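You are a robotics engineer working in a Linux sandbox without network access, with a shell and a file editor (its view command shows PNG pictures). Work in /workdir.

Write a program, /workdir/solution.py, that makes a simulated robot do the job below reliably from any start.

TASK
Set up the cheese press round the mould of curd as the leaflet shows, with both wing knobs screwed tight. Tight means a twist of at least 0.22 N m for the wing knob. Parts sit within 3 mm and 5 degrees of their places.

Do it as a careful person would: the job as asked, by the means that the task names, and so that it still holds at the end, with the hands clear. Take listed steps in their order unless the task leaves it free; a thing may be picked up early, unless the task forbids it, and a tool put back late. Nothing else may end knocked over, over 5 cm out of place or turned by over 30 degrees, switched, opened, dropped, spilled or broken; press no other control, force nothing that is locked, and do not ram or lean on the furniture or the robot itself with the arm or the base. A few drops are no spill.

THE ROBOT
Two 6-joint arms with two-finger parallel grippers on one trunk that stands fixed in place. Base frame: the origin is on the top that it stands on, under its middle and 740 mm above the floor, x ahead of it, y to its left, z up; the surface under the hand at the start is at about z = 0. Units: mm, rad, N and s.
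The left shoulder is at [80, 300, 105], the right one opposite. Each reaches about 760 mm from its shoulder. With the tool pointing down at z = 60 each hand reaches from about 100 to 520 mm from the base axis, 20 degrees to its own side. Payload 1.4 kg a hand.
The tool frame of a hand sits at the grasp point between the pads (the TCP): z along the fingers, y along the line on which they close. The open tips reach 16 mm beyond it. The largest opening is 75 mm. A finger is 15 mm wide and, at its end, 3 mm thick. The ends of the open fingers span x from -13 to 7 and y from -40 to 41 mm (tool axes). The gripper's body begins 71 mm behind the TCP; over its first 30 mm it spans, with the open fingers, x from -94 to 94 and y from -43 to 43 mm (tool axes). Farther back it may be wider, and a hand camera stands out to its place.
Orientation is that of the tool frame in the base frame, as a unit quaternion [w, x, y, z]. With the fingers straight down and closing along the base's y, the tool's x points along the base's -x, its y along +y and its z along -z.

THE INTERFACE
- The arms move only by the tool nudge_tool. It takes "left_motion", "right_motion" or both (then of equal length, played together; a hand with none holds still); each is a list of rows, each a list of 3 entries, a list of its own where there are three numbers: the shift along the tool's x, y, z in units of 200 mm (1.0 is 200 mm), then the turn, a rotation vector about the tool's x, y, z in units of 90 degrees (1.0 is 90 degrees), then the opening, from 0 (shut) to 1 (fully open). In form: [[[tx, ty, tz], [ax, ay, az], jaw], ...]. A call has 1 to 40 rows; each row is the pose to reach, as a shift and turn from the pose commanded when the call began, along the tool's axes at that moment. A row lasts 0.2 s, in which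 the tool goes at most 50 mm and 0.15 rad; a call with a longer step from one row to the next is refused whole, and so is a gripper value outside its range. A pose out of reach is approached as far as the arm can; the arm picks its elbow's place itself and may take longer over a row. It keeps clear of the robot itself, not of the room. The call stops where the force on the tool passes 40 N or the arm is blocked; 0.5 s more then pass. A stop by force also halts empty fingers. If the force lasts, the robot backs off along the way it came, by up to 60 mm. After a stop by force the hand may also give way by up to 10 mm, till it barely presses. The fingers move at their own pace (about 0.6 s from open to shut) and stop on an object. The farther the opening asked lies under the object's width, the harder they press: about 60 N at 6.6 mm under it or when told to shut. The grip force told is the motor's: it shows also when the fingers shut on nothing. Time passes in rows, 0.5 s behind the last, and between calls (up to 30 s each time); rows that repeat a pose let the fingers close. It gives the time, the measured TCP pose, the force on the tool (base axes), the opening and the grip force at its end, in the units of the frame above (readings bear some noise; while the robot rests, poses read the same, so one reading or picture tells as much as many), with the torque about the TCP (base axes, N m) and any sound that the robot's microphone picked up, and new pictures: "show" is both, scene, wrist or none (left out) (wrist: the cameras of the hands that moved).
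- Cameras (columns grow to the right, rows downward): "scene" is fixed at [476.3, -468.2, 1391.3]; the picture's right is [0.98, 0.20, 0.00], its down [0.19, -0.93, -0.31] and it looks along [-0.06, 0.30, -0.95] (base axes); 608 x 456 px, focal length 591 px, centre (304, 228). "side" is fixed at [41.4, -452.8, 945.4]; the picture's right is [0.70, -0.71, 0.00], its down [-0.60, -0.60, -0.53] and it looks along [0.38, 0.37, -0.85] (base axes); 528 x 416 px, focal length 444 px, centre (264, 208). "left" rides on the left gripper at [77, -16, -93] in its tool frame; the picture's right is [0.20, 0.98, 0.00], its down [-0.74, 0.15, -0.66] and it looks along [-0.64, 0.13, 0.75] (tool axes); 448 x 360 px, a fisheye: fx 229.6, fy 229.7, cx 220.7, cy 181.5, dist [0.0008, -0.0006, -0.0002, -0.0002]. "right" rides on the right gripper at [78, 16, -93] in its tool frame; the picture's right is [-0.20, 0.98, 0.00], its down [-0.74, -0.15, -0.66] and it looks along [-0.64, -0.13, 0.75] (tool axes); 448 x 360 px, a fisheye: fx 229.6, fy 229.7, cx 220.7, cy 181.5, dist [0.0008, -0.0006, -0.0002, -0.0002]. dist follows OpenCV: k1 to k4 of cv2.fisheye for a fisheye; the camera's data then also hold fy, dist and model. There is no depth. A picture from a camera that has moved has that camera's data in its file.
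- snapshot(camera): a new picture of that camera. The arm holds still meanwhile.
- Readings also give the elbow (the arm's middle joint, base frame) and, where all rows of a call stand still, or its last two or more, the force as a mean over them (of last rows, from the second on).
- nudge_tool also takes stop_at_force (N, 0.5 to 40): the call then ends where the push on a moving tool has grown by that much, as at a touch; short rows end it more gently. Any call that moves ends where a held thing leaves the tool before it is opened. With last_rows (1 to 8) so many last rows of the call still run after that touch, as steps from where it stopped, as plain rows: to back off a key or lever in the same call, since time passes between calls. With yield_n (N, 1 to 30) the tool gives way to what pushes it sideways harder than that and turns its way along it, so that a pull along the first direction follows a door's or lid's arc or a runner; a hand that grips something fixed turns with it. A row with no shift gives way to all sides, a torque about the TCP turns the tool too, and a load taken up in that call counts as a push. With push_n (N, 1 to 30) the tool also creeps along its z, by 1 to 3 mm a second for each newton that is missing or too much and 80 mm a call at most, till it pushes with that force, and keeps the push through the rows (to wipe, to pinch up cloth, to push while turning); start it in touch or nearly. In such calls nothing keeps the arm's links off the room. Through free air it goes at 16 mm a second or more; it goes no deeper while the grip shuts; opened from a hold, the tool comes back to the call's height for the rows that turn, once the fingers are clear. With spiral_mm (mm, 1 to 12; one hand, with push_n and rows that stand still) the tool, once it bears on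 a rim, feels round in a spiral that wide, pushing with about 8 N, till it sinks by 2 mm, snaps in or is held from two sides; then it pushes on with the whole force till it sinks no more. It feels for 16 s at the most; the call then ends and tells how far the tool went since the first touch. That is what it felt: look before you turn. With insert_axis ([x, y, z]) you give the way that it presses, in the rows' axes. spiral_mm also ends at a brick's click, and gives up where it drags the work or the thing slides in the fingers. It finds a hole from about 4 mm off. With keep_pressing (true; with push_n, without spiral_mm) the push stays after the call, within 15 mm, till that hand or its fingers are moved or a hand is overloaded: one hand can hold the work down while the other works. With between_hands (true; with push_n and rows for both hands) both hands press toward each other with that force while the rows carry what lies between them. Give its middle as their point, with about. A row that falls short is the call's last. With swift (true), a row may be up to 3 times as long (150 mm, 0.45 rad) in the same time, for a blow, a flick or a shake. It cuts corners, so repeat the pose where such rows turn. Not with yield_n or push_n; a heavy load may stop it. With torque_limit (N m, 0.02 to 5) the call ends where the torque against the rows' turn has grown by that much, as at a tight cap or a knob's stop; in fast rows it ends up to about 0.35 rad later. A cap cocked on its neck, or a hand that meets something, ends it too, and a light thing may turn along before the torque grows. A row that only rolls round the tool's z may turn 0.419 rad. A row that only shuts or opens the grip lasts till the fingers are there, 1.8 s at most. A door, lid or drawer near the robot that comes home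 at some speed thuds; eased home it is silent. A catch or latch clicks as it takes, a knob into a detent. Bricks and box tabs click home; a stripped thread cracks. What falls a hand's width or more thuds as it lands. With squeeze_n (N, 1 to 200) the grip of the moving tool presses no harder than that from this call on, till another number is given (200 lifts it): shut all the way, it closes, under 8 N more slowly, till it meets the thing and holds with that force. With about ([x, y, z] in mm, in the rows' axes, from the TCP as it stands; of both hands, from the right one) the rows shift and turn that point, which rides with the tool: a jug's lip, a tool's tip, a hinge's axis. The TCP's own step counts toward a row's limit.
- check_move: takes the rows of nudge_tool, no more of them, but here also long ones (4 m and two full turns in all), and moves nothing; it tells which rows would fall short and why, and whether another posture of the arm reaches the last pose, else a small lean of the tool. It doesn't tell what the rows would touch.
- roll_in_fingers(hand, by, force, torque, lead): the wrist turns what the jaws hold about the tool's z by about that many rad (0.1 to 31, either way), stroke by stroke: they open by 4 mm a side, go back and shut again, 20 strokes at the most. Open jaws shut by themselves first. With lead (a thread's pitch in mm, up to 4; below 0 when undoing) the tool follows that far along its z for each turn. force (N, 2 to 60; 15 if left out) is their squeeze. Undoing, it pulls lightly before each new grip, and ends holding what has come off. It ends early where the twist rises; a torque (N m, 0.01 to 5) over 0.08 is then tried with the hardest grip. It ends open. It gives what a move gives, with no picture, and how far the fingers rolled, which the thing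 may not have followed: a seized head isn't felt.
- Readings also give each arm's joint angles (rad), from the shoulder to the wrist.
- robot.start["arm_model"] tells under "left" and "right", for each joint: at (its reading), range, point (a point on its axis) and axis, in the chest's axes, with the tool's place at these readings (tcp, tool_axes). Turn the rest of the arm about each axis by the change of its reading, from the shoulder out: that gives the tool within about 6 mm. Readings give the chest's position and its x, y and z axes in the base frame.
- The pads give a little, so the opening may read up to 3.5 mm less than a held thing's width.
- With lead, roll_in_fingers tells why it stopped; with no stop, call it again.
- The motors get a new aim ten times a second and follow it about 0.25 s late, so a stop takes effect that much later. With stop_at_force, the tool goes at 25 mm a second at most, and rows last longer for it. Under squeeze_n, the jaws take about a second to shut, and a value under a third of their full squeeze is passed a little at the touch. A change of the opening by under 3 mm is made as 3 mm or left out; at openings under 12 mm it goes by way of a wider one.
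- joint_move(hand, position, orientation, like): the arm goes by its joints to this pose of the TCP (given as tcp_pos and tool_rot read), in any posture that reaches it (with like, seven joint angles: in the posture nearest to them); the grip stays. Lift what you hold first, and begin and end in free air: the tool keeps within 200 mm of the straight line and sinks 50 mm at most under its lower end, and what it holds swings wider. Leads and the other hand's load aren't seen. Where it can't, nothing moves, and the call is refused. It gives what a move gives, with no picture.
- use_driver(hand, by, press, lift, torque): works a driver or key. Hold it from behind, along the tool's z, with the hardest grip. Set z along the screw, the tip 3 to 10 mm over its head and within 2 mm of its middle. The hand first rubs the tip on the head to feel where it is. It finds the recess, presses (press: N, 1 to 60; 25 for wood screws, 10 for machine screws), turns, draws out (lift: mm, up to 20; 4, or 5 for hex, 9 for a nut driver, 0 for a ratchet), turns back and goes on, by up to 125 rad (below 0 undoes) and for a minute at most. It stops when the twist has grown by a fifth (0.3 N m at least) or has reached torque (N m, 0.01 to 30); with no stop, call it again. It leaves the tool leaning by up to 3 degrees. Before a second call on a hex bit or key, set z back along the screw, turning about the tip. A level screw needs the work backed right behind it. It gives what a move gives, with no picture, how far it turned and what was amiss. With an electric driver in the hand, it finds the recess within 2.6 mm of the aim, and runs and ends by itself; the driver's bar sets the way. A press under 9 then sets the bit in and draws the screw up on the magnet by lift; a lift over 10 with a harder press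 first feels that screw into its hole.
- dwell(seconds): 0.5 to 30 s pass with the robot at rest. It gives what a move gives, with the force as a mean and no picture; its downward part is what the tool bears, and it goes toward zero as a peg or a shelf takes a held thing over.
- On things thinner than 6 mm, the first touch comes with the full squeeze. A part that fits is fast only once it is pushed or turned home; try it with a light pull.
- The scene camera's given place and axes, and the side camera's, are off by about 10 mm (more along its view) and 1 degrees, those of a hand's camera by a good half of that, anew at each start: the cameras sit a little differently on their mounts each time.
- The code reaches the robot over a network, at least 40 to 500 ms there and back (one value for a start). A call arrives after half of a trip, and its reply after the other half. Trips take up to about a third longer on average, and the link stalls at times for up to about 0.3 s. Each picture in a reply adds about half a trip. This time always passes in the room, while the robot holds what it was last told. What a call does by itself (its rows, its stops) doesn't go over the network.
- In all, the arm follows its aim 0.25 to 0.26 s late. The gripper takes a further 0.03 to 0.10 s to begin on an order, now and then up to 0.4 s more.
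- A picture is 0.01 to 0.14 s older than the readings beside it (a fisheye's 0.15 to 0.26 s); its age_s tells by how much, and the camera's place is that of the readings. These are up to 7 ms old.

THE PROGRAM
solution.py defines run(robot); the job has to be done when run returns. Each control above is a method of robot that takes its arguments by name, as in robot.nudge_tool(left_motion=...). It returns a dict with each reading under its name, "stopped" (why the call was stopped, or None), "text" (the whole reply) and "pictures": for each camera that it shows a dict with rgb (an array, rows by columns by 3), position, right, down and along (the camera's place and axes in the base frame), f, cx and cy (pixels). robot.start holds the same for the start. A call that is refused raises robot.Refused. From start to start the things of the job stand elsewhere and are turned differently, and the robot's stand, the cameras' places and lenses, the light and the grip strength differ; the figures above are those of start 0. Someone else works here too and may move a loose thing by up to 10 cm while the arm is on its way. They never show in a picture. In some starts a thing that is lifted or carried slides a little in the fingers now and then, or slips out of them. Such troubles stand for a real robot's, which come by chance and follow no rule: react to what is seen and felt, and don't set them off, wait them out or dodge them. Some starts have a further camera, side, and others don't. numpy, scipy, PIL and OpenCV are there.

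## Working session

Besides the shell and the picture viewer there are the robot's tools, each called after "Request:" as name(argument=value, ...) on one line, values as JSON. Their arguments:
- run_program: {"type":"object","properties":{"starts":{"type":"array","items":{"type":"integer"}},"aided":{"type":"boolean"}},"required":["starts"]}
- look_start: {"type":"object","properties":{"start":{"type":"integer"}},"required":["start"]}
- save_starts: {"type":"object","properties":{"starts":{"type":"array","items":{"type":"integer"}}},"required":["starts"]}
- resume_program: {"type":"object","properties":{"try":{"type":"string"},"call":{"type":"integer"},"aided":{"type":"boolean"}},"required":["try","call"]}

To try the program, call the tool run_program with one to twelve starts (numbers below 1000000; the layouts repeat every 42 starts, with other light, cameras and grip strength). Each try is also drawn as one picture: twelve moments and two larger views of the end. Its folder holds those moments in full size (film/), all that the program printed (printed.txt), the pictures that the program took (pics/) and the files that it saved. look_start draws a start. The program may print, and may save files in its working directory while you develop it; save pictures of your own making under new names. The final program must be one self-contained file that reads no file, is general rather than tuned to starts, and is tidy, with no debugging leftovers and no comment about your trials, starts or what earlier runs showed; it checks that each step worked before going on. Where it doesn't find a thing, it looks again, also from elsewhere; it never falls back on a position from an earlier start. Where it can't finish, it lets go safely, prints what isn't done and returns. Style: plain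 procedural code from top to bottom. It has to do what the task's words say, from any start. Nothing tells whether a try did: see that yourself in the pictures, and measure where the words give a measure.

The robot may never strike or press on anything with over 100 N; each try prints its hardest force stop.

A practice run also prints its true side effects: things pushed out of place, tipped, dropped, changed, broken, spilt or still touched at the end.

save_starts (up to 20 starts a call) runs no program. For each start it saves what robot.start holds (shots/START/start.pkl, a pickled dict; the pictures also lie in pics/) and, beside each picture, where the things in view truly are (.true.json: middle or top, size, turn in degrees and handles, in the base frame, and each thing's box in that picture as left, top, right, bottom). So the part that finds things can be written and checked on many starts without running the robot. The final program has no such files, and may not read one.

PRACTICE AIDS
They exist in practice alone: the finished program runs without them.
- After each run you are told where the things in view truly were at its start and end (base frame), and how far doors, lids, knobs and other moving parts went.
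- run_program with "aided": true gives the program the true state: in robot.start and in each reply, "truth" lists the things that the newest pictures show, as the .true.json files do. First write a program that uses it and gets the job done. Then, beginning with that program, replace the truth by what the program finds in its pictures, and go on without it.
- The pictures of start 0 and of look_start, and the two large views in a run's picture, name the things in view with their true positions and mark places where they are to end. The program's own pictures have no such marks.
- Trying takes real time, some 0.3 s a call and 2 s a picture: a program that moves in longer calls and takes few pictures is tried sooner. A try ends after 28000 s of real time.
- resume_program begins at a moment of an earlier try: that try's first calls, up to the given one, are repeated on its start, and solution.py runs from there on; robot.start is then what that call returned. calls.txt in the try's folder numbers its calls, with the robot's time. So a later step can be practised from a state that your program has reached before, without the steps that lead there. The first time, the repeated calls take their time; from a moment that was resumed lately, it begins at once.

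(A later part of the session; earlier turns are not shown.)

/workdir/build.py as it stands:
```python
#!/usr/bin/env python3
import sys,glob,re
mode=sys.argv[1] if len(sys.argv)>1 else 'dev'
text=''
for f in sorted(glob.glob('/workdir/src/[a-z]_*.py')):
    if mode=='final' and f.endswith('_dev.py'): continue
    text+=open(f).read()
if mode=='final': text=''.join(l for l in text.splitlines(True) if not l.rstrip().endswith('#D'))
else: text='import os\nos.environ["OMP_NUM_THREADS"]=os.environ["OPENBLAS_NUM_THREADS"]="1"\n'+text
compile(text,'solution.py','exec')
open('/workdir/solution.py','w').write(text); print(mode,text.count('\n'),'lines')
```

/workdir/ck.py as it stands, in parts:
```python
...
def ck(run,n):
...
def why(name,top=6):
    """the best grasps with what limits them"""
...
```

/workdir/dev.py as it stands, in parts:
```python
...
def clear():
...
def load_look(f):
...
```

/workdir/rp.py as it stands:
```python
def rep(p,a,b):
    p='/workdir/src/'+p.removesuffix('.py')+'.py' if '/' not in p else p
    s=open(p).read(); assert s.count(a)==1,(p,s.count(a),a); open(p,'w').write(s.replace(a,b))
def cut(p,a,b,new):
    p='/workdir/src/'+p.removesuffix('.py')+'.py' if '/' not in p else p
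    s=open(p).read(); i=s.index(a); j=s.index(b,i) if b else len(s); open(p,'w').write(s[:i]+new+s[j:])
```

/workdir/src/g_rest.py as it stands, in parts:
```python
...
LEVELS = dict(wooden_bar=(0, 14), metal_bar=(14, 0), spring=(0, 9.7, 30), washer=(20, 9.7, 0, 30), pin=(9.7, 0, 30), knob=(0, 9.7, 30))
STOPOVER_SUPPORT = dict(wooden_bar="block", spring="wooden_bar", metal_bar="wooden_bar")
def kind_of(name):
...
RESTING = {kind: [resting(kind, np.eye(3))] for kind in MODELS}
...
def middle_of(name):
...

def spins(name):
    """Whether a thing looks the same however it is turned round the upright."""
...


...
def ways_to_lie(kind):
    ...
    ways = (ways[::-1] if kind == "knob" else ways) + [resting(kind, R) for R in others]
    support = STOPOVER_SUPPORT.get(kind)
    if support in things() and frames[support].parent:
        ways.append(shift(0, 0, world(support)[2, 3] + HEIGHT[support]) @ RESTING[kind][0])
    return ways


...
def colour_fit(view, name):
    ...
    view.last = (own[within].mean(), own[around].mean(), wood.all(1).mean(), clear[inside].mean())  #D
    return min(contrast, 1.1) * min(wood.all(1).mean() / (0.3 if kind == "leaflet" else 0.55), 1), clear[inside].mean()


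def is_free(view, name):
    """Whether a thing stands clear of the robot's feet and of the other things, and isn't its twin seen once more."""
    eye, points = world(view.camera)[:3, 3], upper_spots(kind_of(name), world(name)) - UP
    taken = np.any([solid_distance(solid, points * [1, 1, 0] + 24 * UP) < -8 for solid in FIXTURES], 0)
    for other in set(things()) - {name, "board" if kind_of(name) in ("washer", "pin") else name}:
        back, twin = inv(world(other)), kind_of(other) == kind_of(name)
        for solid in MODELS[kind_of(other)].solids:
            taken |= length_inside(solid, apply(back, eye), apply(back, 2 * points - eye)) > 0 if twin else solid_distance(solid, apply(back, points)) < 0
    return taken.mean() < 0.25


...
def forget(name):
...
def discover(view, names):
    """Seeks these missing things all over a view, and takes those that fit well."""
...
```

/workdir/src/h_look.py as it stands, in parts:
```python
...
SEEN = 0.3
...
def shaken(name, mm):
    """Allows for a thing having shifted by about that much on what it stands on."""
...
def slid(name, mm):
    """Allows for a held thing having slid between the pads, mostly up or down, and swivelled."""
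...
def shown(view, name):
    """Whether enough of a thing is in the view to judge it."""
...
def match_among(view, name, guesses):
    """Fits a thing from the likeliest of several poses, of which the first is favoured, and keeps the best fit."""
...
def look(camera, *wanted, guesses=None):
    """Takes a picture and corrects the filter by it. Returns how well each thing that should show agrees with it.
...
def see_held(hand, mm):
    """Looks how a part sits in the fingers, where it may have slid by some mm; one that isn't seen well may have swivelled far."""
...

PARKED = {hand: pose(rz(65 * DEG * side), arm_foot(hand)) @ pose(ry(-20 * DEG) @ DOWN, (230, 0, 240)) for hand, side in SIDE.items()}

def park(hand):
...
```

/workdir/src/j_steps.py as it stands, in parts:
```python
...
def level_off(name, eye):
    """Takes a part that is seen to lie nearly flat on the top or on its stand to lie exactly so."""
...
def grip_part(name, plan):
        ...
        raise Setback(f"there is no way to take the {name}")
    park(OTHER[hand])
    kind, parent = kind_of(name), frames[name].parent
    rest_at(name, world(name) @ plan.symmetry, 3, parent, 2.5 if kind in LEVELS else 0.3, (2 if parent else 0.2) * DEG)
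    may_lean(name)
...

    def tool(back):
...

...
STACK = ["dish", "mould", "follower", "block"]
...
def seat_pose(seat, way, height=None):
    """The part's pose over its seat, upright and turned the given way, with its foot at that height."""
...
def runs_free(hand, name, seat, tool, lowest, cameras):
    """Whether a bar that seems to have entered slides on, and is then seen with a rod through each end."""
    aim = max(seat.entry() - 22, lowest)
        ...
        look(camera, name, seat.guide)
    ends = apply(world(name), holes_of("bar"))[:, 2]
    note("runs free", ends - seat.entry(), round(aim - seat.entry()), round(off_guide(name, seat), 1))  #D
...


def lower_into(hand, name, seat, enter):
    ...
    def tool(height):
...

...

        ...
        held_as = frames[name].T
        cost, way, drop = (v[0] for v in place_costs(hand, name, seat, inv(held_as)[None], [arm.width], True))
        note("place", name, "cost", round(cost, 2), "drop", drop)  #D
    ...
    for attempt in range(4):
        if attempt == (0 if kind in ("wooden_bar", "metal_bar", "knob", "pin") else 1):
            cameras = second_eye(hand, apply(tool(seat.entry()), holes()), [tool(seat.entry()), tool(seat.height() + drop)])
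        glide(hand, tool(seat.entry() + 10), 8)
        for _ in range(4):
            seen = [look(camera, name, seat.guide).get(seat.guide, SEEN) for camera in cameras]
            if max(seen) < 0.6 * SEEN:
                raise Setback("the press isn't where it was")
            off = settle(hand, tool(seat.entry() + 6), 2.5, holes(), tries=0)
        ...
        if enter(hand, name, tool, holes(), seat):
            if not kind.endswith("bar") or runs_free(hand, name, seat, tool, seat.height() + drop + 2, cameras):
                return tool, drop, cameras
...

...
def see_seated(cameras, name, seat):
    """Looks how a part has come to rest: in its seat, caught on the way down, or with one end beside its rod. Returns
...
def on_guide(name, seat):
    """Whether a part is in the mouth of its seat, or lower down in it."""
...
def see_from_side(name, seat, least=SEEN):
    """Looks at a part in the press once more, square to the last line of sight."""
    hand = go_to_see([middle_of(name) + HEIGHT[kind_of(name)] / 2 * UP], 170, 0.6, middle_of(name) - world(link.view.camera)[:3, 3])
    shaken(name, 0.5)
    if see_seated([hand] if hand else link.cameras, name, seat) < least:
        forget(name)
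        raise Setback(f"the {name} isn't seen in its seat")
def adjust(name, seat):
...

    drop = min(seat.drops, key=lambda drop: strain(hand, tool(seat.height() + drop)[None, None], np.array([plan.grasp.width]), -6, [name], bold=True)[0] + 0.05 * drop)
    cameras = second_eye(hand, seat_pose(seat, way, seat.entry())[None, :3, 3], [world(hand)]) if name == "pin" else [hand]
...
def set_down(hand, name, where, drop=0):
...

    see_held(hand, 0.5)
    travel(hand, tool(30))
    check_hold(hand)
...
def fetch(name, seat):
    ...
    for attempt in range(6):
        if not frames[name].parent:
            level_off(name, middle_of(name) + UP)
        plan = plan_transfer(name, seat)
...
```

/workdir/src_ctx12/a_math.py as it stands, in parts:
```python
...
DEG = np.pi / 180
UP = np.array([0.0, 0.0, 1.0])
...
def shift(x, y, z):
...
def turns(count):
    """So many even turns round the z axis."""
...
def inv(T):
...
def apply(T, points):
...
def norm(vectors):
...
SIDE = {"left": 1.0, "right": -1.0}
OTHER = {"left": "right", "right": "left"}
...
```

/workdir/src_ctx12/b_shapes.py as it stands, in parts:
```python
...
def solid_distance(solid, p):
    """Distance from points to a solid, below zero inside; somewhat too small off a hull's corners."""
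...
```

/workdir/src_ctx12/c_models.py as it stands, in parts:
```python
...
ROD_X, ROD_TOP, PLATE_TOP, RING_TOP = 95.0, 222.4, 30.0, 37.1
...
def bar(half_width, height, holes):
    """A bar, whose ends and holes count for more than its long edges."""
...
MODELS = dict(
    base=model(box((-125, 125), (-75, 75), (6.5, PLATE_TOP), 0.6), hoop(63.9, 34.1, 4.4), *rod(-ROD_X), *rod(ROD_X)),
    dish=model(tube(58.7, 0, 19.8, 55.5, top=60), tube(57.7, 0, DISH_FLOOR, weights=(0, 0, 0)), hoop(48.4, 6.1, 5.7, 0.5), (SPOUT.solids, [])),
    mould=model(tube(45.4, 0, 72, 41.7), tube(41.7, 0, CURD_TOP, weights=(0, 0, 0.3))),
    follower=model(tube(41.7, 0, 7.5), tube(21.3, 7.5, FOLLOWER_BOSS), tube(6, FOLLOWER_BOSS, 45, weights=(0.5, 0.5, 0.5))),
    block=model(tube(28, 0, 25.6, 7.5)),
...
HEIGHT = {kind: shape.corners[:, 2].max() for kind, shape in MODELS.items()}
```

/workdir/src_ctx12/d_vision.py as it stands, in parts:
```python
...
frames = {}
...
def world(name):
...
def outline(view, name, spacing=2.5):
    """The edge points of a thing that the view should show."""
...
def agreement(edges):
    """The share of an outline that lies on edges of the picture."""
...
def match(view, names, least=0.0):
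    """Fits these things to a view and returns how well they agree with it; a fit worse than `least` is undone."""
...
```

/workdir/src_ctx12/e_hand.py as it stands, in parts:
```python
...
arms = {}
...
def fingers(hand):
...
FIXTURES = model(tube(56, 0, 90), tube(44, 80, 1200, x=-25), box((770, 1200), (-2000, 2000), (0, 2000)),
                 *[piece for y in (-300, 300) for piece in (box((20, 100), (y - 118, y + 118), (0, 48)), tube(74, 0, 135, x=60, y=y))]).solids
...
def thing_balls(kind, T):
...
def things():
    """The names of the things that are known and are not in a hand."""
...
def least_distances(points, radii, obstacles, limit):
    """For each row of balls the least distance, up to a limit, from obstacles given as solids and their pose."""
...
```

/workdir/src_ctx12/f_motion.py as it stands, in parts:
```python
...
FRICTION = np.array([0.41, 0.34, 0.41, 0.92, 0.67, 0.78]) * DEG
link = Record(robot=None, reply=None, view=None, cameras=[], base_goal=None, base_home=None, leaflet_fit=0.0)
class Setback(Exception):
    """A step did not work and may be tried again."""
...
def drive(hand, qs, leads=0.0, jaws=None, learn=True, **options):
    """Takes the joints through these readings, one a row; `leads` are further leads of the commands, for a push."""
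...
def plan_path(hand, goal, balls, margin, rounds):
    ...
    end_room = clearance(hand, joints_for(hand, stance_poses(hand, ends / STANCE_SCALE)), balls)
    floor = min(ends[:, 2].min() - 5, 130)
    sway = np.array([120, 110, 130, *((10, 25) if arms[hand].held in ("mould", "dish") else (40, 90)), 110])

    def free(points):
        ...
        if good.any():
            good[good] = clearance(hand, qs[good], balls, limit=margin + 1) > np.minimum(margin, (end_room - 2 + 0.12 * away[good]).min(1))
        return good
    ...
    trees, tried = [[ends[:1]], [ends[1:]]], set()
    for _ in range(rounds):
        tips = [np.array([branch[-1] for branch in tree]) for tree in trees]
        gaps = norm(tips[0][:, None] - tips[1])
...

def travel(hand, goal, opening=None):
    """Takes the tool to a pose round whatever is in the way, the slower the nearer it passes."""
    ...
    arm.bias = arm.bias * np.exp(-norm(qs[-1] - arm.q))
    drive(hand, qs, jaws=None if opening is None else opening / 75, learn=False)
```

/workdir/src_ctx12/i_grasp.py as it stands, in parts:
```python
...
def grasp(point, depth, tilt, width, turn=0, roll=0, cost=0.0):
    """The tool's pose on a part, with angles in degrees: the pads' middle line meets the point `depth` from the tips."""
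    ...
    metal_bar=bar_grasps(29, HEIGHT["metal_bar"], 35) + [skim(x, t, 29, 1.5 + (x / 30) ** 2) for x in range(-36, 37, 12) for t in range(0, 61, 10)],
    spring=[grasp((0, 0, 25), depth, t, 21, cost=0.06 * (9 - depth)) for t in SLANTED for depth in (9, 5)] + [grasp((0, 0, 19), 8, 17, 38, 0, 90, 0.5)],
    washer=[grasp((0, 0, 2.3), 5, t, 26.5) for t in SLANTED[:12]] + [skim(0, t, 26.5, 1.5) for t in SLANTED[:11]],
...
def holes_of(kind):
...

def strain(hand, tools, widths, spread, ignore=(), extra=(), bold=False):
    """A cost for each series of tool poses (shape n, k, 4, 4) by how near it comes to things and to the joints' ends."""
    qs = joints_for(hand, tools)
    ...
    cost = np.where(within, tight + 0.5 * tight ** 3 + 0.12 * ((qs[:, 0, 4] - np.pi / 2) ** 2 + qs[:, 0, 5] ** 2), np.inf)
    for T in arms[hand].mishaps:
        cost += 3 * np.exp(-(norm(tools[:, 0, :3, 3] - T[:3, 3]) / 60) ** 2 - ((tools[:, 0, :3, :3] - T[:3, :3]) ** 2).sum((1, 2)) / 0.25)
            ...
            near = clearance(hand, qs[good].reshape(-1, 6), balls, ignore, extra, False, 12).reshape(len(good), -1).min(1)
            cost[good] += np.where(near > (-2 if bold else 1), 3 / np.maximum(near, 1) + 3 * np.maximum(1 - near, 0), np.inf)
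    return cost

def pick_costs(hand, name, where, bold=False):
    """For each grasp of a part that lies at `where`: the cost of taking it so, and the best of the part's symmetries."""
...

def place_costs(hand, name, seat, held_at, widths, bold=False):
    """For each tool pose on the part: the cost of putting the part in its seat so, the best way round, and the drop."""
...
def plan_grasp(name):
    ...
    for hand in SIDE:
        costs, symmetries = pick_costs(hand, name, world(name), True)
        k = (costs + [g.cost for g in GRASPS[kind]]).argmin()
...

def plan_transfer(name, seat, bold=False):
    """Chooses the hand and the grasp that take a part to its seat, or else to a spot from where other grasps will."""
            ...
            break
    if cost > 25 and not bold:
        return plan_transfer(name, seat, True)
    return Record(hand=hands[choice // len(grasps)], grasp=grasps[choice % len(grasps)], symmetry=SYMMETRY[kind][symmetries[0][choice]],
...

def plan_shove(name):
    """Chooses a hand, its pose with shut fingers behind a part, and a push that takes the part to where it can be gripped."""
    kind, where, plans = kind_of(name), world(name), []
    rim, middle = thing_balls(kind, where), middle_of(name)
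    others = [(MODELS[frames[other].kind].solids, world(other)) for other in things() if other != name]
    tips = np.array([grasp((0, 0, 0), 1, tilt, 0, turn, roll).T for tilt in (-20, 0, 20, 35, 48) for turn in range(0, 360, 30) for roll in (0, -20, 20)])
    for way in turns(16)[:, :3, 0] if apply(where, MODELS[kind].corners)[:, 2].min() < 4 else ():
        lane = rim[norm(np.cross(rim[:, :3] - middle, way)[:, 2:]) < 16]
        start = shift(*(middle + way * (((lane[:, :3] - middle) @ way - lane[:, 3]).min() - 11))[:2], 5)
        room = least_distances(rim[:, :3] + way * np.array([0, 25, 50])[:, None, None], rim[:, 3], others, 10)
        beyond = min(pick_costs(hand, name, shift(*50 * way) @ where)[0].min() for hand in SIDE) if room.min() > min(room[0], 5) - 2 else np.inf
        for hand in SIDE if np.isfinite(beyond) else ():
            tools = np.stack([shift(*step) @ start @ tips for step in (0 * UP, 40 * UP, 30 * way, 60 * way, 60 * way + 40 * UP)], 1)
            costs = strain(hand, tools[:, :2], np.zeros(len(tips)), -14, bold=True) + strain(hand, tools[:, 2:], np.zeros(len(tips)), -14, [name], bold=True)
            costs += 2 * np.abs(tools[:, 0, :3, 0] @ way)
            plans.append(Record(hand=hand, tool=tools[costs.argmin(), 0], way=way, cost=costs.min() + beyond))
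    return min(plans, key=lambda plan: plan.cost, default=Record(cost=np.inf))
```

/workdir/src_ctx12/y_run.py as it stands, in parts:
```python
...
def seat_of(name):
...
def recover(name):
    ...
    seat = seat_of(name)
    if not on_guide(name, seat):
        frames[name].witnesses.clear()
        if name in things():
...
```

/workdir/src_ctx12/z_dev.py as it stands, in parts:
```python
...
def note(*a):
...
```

```bash
cd /workdir; cat > e.py <<'EOF'
from rp import *
# A, B: motion
rep('f_motion','''    floor = min(ends[:, 2].min() - 5, 130)
''','''    floor, widening = min(ends[:, 2].min() - 5, 130), 0.12 + np.maximum(-end_room, 0) / 30
''')
rep('f_motion','(end_room - 2 + 0.12 * away[good])','(end_room - 2 + widening * away[good])')
rep('f_motion','''    for _ in range(rounds):
        tips''','''    for _ in range(rounds * (end_room[1] > -9)):
        tips''')
rep('f_motion','''    drive(hand, qs, jaws=None if opening is None else opening / 75, learn=False)
''','''    drive(hand, qs, jaws=None if opening is None else opening / 75, learn=False)
    check_arrival(hand, qs[-1])
''')
rep('f_motion','''def travel(hand, goal, opening=None):''','''def check_arrival(hand, q):
    """An arm that ends well off its aim is held up by something or, if it feels nothing, has a command other than was
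    thought, as after a row that fell short."""
    arm = arms[hand]
    if (np.abs(q - arm.q) < 1.3 * DEG + FRICTION).all():
        return
    note("OFF AIM", (q - arm.q) / DEG, link.reply[hand + "_contact_force"], link.reply[hand + "_torque"])  #D
    if norm(link.reply[hand + "_contact_force"]) > 7 + arm.weight * bool(arm.held):
        drive(hand, [arm.q], learn=False)
        raise Setback(f"the {hand} arm is held up")
    arm.command = arm.command - (q - arm.q)
    drive(hand, [(arm.q + q) / 2, q], learn=False)


def travel(hand, goal, opening=None):''')
rep('j_steps','''    see_held(hand, 0.5)
    travel(hand, tool(30))''','''    park(OTHER[hand])
    see_held(hand, 0.5)
    travel(hand, tool(30))''')
# C
rep('j_steps','''        if attempt == (0 if kind in ("wooden_bar", "metal_bar", "knob", "pin") else 1):''','''        if attempt == (kind in STACK):''')
rep('j_steps','''        for _ in range(4):
            seen = [look(camera''','''        for _ in range(4):
            if kind.endswith("bar"):
                see_from_above(name)
            seen = [look(camera''')
rep('j_steps','''            if not kind.endswith("bar") or runs_free(''','''            if kind in (*STACK, "knob") or runs_free(''')
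rep('j_steps','''    """Whether a bar that seems to have entered slides on, and is then seen with a rod through each end."""''','''    """Whether a part that seems to have entered slides on, and is then seen on its guide rather than beside it."""''')
rep('j_steps','''    ends = apply(world(name), holes_of("bar"))[:, 2]''','''    ends = apply(world(name), holes_of(frames[name].kind))[:, 2]''')
rep('h_look','''PARKED = {hand''','''def see_from_above(name):
    """Fits a held bar to the scene camera's picture, which shows best how it has swivelled in the fingers."""
    look("scene")
    slid(name, 1.5)
    if shown(link.view, name):
        match(link.view, [name], 1.5 * SEEN)
    note("from above", round(agreement(outline(link.view, name)), 2), shown(link.view, name))  #D


PARKED = {hand''')
# D
rep('g_rest','''    support = STOPOVER_SUPPORT.get(kind)
    if support in things() and frames[support].parent:
        ways.append(shift(0, 0, world(support)[2, 3] + HEIGHT[support]) @ RESTING[kind][0])
    return ways
''','''    tops = [world(name)[2, 3] + HEIGHT[name] for name in ("block", "wooden_bar", "metal_bar") if name in things() and frames[name].parent]
    if tops and kind in LEVELS:
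        ways += [shift(0, 0, level) @ T for level in (tops[-1], PLATE_TOP)[:2 - kind.endswith("bar")] for T in RESTING[kind]]
    return ways
''')
rep('g_rest','''    return min(contrast, 1.1) * min(wood.all(1).mean() / (0.3 if kind == "leaflet" else 0.55), 1), clear[inside].mean()''',
'''    woody = 1 if foot_height(name) > 25 else wood.all(1).mean() / (0.3 if kind == "leaflet" else 0.55)
    return min(contrast, 1.1) * min(woody, 1), clear[inside].mean()''')
rep('g_rest','''def spins(name):''','''def foot_height(name):
    return apply(world(name), MODELS[kind_of(name)].corners)[:, 2].min()


def spins(name):''')
rep('g_rest','''    """Whether a thing stands clear of the robot's feet and of the other things, and isn't its twin seen once more."""''',
'''    """Whether a thing stands on something, clear of the robot's feet and of the other things, and isn't its twin seen once more."""''')
rep('g_rest','''    for other in set(things()) - {name, "board" if kind_of(name) in ("washer", "pin") else name}:''','''    under = np.r_[middle_of(name)[:2], foot_height(name) - 3]
    borne = under[2] < 24
    for other in set(things()) - {name, "board" if kind_of(name) in ("washer", "pin") else name}:''')
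rep('g_rest','''solid_distance(solid, apply(back, points)) < 0
    return taken.mean() < 0.25''','''solid_distance(solid, apply(back, points)) < 0
            borne |= solid_distance(solid, apply(back, under[None]))[0] < 5
    return borne and taken.mean() < 0.25''')
rep('j_steps','''    if see_seated([hand] if hand else link.cameras, name, seat) < least:
        forget(name)''','''    seen = see_seated([hand] if hand else link.cameras, name, seat)
    if seen < 0.45 and kind_of(name) == "washer" and hand:
        strays = [shift(x - seat.x, y, 0) for x in range(-80, 81, 5) for y in range(-10, 11, 5) if x * np.sign(seat.x) > -70]
        seen = look(hand, name, guesses=np.array([world(name), *(seat_pose(seat, np.eye(4)) @ strays)]))[name]
    if seen < least:
        forget(name)''')
rep('j_steps','''    """Looks at a part in the press once more, square to the last line of sight."""''','''    """Looks at a part in the press once more, square to the last line of sight. A washer may lie anywhere along the bar."""''')
rep('y_run','''    if not on_guide(name, seat):
        frames[name].witnesses.clear()''','''    if not frames[name].parent:
        frames[name].witnesses.clear()''')
# E
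rep('i_grasp','''def strain(hand, tools, widths, spread, ignore=(), extra=(), bold=False):
    """A cost for each series of tool poses (shape n, k, 4, 4) by how near it comes to things and to the joints' ends."""''',
'''def strain(hand, tools, widths, spread, ignore=(), extra=(), bold=0):
    """A cost for each series of tool poses (shape n, k, 4, 4) by how near it comes to things and to the joints' ends.
    Each degree of boldness gives up 3 mm of the room that the balls keep round the hand."""''')
rep('i_grasp','''    for T in arms[hand].mishaps:''','''    cost += np.maximum(60 - tools[:, 0, 0, 3], 0) / 20
    for T in arms[hand].mishaps:''')
rep('i_grasp','near > (-2 if bold else 1)','near > 1 - 3 * bold')
rep('i_grasp','def pick_costs(hand, name, where, bold=False):','def pick_costs(hand, name, where, bold=0):')
rep('i_grasp','held_at, widths, bold=False):','held_at, widths, bold=0):')
rep('i_grasp','def plan_transfer(name, seat, bold=False):','def plan_transfer(name, seat, bold=0):')
rep('i_grasp','''    if cost > 25 and not bold:
        return plan_transfer(name, seat, True)''','''    if cost > 25 and not bold or np.isinf(cost) and bold < 3:
        return plan_transfer(name, seat, bold + 1)''')
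rep('i_grasp','pick_costs(hand, name, world(name), True)','pick_costs(hand, name, world(name), 2)')
rep('j_steps','[arm.width], True))','[arm.width], 2))')
rep('i_grasp','''    spring=[grasp((0, 0, 25), depth, t, 21, cost=0.06 * (9 - depth)) for t in SLANTED for depth in (9, 5)] + [grasp((0, 0, 19), 8, 17, 38, 0, 90, 0.5)],''',
'''    spring=[grasp((0, 0, z), depth, t, 21, cost=cost) for t in SLANTED for z, depth, cost in ((25, 9, 0), (25, 5, 0.25), (32, 4.5, 1.5))]
    + [grasp((0, 0, 19), 8, 17, 38, 0, 90, 0.5)],''')
cut('i_grasp','def plan_shove(name):',None,'''def plan_shove(name):
    """Chooses a hand, its pose with shut fingers behind a part, and a push that takes the part to where it can be gripped,
    or at least toward the open."""
    kind, where, plans = kind_of(name), world(name), []
    rim, middle = thing_balls(kind, where), middle_of(name)
    others = [(FIXTURES, np.eye(4))] + [(MODELS[frames[other].kind].solids, world(other)) for other in things() if other != name]
    tips = np.array([grasp((0, 0, 0), 1, tilt, 0, turn, roll).T for tilt in (-20, 0, 20, 35, 48) for turn in range(0, 360, 30) for roll in (0, -20, 20)])
    shut = np.zeros(len(tips))
    for way, side in np.swapaxes(turns(16)[:, :3, :2], 1, 2) if foot_height(name) < 4 else ():
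        room = least_distances(rim[:, :3] + way * np.array([0, 25, 50, 80])[:, None, None], rim[:, 3], others, 30)
        if room[:3].min() < min(room[0], 5) - 2:
            continue
        beyond = min(18 if room[3] > room[0] + 10 else np.inf, *(pick_costs(hand, name, shift(*50 * way) @ where)[0].min() for hand in SIDE))
        for aside, hand in itertools.product((0, -8, 8), SIDE) if np.isfinite(beyond) else ():
            lane = rim[np.abs((rim[:, :3] - middle) @ side - aside) < 14]
            start = shift(*(middle + aside * side + way * (((lane[:, :3] - middle) @ way - lane[:, 3]).min() - 11))[:2], 5)
            tools = np.stack([shift(*step) @ start @ tips for step in (0 * UP, 40 * UP, 30 * way, 60 * way, 60 * way + 40 * UP)], 1)
            costs = strain(hand, tools[:, :2], shut, -14, bold=2) + strain(hand, tools[:, 2:], shut, -14, [name], bold=2)
            costs += 2 * np.abs(tools[:, 0, :3, 0] @ way) + 0.3 * abs(aside)
            plans.append(Record(hand=hand, tool=tools[costs.argmin(), 0], way=way, cost=costs.min() + beyond))
    return min(plans, key=lambda plan: plan.cost, default=Record(cost=np.inf))
''')
EOF
./py e.py; sed -i 's/bold=True/bold=1/' src/j_steps.py; grep -n "bold" src/j_steps.py src/k_knobs.py | cut -c1-120; grep -n "STOPOVER_SUPPORT\|KNOB_SEAT" src/*.py | cut -c1-100; cat > t57.py <<'EOF'
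from ck import *
for run,n,name in (('051_start9',412,'knob 1'),('050_start9',456,'knob 2'),('051_start117',256,'spring 1'),('051_start90',124,'follower')):
    ck(run,n); level_off(name,middle_of(name)+UP); t=time.time()
    p=plan_transfer(name,seat_of(name)); print(run,name,middle_of(name),p.hand,p.cost,p.pick_cost,p.grasp.T[:3,3],p.spot is None,time.time()-t)
    s=plan_shove(name); print('  shove',s.cost,getattr(s,'hand',0),getattr(s,'way',0),s.tool[:3,3] if np.isfinite(s.cost) else '',time.time()-t)
# lost spring
for f in sorted(glob.glob('runs/051_start90/dbg/*.pkl'),key=lambda f:int(os.path.basename(f).split('_')[0]))[212:262:2]:
    v,d=load_look(f)
    if frames['spring 2'].kind: continue
    discover(v,['spring 2']); print(os.path.basename(f), middle_of('spring 2').round() if 'spring 2' in things() else None, sorted([round(o[1],2) for o in v.offers])[-2:])
v,d=load_look('runs/051_start124/dbg/107_right.pkl'); name='washer 2'; seat=seat_of(name)
strays = [shift(x - seat.x, y, 0) for x in range(-80, 81, 5) for y in range(-10, 11, 5) if x * np.sign(seat.x) > -70]
t=time.time(); shaken(name,1.5); match_among(v,name,np.array([world(name), *(seat_pose(seat, np.eye(4)) @ strays)])); print(agreement(outline(v,name)),(inv(world('base'))@world(name))[:3,3],time.time()-t)
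p=plan_transfer(name,seat); print(p.hand,p.cost,p.pick_cost,p.spot)
EOF
./py t57.py
```

```text
src/j_steps.py:373:    drop = min(seat.drops, key=lambda drop: strain(hand, tool(seat.height() + drop)[None, None], np.a
src/j_steps.py:417:        costs = strain(hand, np.stack([at, at @ shift(0, 0, -22), shift(0, 0, 30) @ at], 1), np.full(
src/g_rest.py:8:STOPOVER_SUPPORT = dict(wooden_bar="block", spring="wooden_bar", metal_bar="wooden_b
src/i_grasp.py:156:    support = STOPOVER_SUPPORT.get(kind)
src/k_knobs.py:8:KNOB_SEAT = 213.0
src/k_knobs.py:247:        press += [("knob", base @ shift(-x, 0, KNOB_SEAT + 3) @ turn) for turn in
src/k_knobs.py:248:        arcs = knob_arcs(apply(base, np.array([x, 0, KNOB_SEAT + 3])), set(things
051_start9 knob 1 [ 113.16 -215.71    9.04] left 35.05174699033114 27.113149522635474 [-17.28   5.71  11.6 ] False 1.8537018299102783
  shove 8.621360473337045 right [0. 1. 0.] [ 125.93 -237.4    18.47] 2.7887535095214844
050_start9 knob 2 [ 112.23 -213.46    9.04] left 37.59404422735456 28.950386648498903 [-17.28   5.71  11.6 ] False 1.8793904781341553
  shove 8.524995498165953 right [0. 1. 0.] [ 125.   -235.09   18.47] 2.855663299560547
051_start117 spring 1 [657.24  36.45  19.05] left 8.5171387665204 2.273129775493938 [-10.78   0.    37.49] False 0.9139115810394287
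  shove inf left [0.38 0.92 0.  ]  1.579131841659546
051_start90 follower [  33.68 -154.95   22.5 ] left 13.446267384786779 12.687905358010228 [-8.79  0.   35.39] True 0.43369555473327637
  shove 10.137748379395433 left [-1.  0.  0.] [  85.95 -149.79   19.19] 2.1331167221069336
223_left.pkl None [0.0, np.float64(0.13)]Traceback (most recent call last):
  File "/workdir/t57.py", line 10, in <module>
    discover(v,['spring 2']); print(os.path.basename(f), middle_of('spring 2').round() if 'spring 2' in things() else None, sorted([round(o[1],2) for o in v.offers])[-2:])
    ~~~~~~~~^^^^^^^^^^^^^^^^
  File "/workdir/src/g_rest.py", line 258, in discover
    frames[name].witnesses.add(view.witness)
                               ^^^^^^^^^^^^
AttributeError: 'types.SimpleNamespace' object has no attribute 'witness'
```

```bash
cd /workdir; sed -i 's/v=make_view(d\[.camera.\],p); v.picture=p/v=make_view(d["camera"],p); v.picture=p; v.witness=f/' dev.py; sed -i '2,5d' t57.py; sed -i 's/\[212:262:2\]/[200:280]/' t57.py; sed -i "s/    if frames\['spring 2'\].kind: continue/    if frames['spring 2'].kind or 'dish' not in things() or int(os.path.basename(f)[:3])%2: continue/" t57.py; ./py t57.py | sed 's/np.float64//g' | tail -32
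```

```text
222_left.pkl [395. 134.  40.] [np.float32(0.19), np.float32(0.65)]
224_left.pkl None [0.0, (0.13)]
226_left.pkl [395. 133.  40.] [np.float32(0.22), np.float32(0.66)]
228_right.pkl None [0.0, 0.0]
230_left.pkl None [0.0, 0.0]
232_right.pkl None [0.0, 0.0]
234_left.pkl None [np.float32(0.08), np.float32(0.14)]
236_left.pkl None [0.0, np.float32(0.09)]
238_right.pkl None [0.0, 0.0]
240_left.pkl None [0.0, 0.0]
242_right.pkl None [0.0, 0.0]
244_left.pkl None [(0.22), np.float32(0.27)]
246_left.pkl None [np.float32(0.16), np.float32(0.22)]
248_right.pkl None [np.float32(0.11), np.float32(0.19)]
250_left.pkl None [0.0, 0.0]
252_right.pkl None [0.0, 0.0]
254_scene.pkl [395. 132.  41.] [np.float32(0.43), np.float32(0.58)]
256_scene.pkl [395. 132.  41.] [np.float32(0.42), np.float32(0.57)]
258_side.pkl None [(0.25), np.float32(0.25)]
260_left.pkl None [0.0, (0.27)]
262_right.pkl None [0.0, 0.0]
264_scene.pkl [395. 132.  41.] [np.float32(0.44), np.float32(0.55)]
266_side.pkl None [np.float32(0.23), (0.3)]
268_left.pkl None [0.0, (0.14)]
270_left.pkl [396. 133.  40.] [np.float32(0.21), np.float32(0.63)]
272_right.pkl None [0.0, 0.0]
274_left.pkl None [0.0, 0.0]
276_right.pkl None [0.0, 0.0]
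278_left.pkl None [np.float32(0.09), np.float32(0.13)]
280_left.pkl None [0.0, np.float32(0.08)]
0.5913950509579441 [-77.85  -1.36 209.51] 0.560513973236084
right 1.799978183972808 0.7210588505200105 None
```

```bash
cd /workdir; cat > t58.py <<'EOF'
from ck import *
v,d=load_look('runs/051_start90/dbg/226_left.pkl'); name='spring 2'; discover(v,[name]); level_off(name,middle_of(name)+UP); print(world(name))
p=plan_transfer(name,seat_of(name)); print(p.hand,p.cost,p.pick_cost,p.grasp.T[:3,3],p.spot)
why(name,3)
EOF
./py t58.py; touch half.txt; ./build.py dev
```

```text
[[ -0.07  -0.     1.   376.37]
 [  1.    -0.     0.07 132.11]
 [  0.     1.     0.    40.49]
 [  0.     0.     0.     1.  ]]
left 24.230792701695144 19.05308958485688 [-5.79 -7.43 19.  ] [[  0.68  -0.18  -0.71 258.56]
 [  0.68  -0.18   0.71 361.62]
 [ -0.26  -0.97   0.    10.49]
 [  0.     0.     0.     1.  ]]
left -3.8 room 0.65 tcp [396. 139.  50.] z [ 0.29 -0.46 -0.84] w 21 {'base': np.float64(-3.7), 'mould': np.float64(-2.5), 'follower': np.float64(6.0), 'block': np.float64(-3.8), 'wooden_bar': np.float64(4.4), 'spring 2': np.float64(9.1), None: np.float64(12.0)}
left -4.1 room 0.26 tcp [395. 137.  49.] z [ 0.05 -0.68 -0.73] w 38 {'base': np.float64(5.0), 'dish': np.float64(-4.1), 'mould': np.float64(9.3), 'wooden_bar': np.float64(8.1), 'spring 2': np.float64(9.0), None: np.float64(12.0)}
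left -4.1 room 0.18 tcp [395. 135.  50.] z [ 0.03 -0.47 -0.88] w 38 {'base': np.float64(1.1), 'dish': np.float64(-4.1), 'mould': np.float64(4.8), 'follower': np.float64(9.2), 'wooden_bar': np.float64(-3.8), 'spring 2': np.float64(9.0), None: np.float64(12.0)}
dev 3042 lines
```

```bash
cd /workdir; cat > e.py <<'EOF'
from rp import *
rep('i_grasp','''    shut = np.zeros(len(tips))
    for way, side in np.swapaxes(turns(16)[:, :3, :2], 1, 2) if foot_height(name) < 4 else ():''','''    shut, floor = np.zeros(len(tips)), world("base")[2, 3] + PLATE_TOP if foot_height(name) > 25 and kind in LEVELS else 0
    for way, side in np.swapaxes(turns(16)[:, :3, :2], 1, 2) if foot_height(name) < floor + 4 else ():''')
rep('i_grasp','.min() - 11))[:2], 5)','.min() - 11))[:2], floor + 5)')
EOF
./py e.py; echo 's=plan_shove(name); print(s)' >> t58.py; ./py t58.py | tail -5; ./build.py dev
```

```text
left -4.1 room 0.18 tcp [395. 135.  50.] z [ 0.03 -0.47 -0.88] w 38 {'base': np.float64(1.1), 'dish': np.float64(-4.1), 'mould': np.float64(4.8), 'follower': np.float64(9.2), 'wooden_bar': np.float64(-3.8), 'spring 2': np.float64(9.0), None: np.float64(12.0)}
namespace(hand='left', tool=array([[ -0.76,  -0.47,   0.46, 414.86],
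       [ -0.57,   0.81,  -0.11, 154.6 ],
       [ -0.32,  -0.34,  -0.88,  46.55],
       [  0.  ,   0.  ,   0.  ,   1.  ]]), way=array([-0.92, -0.38,  0.  ]), cost=np.float64(9.501390867209771))
dev 3042 lines
```

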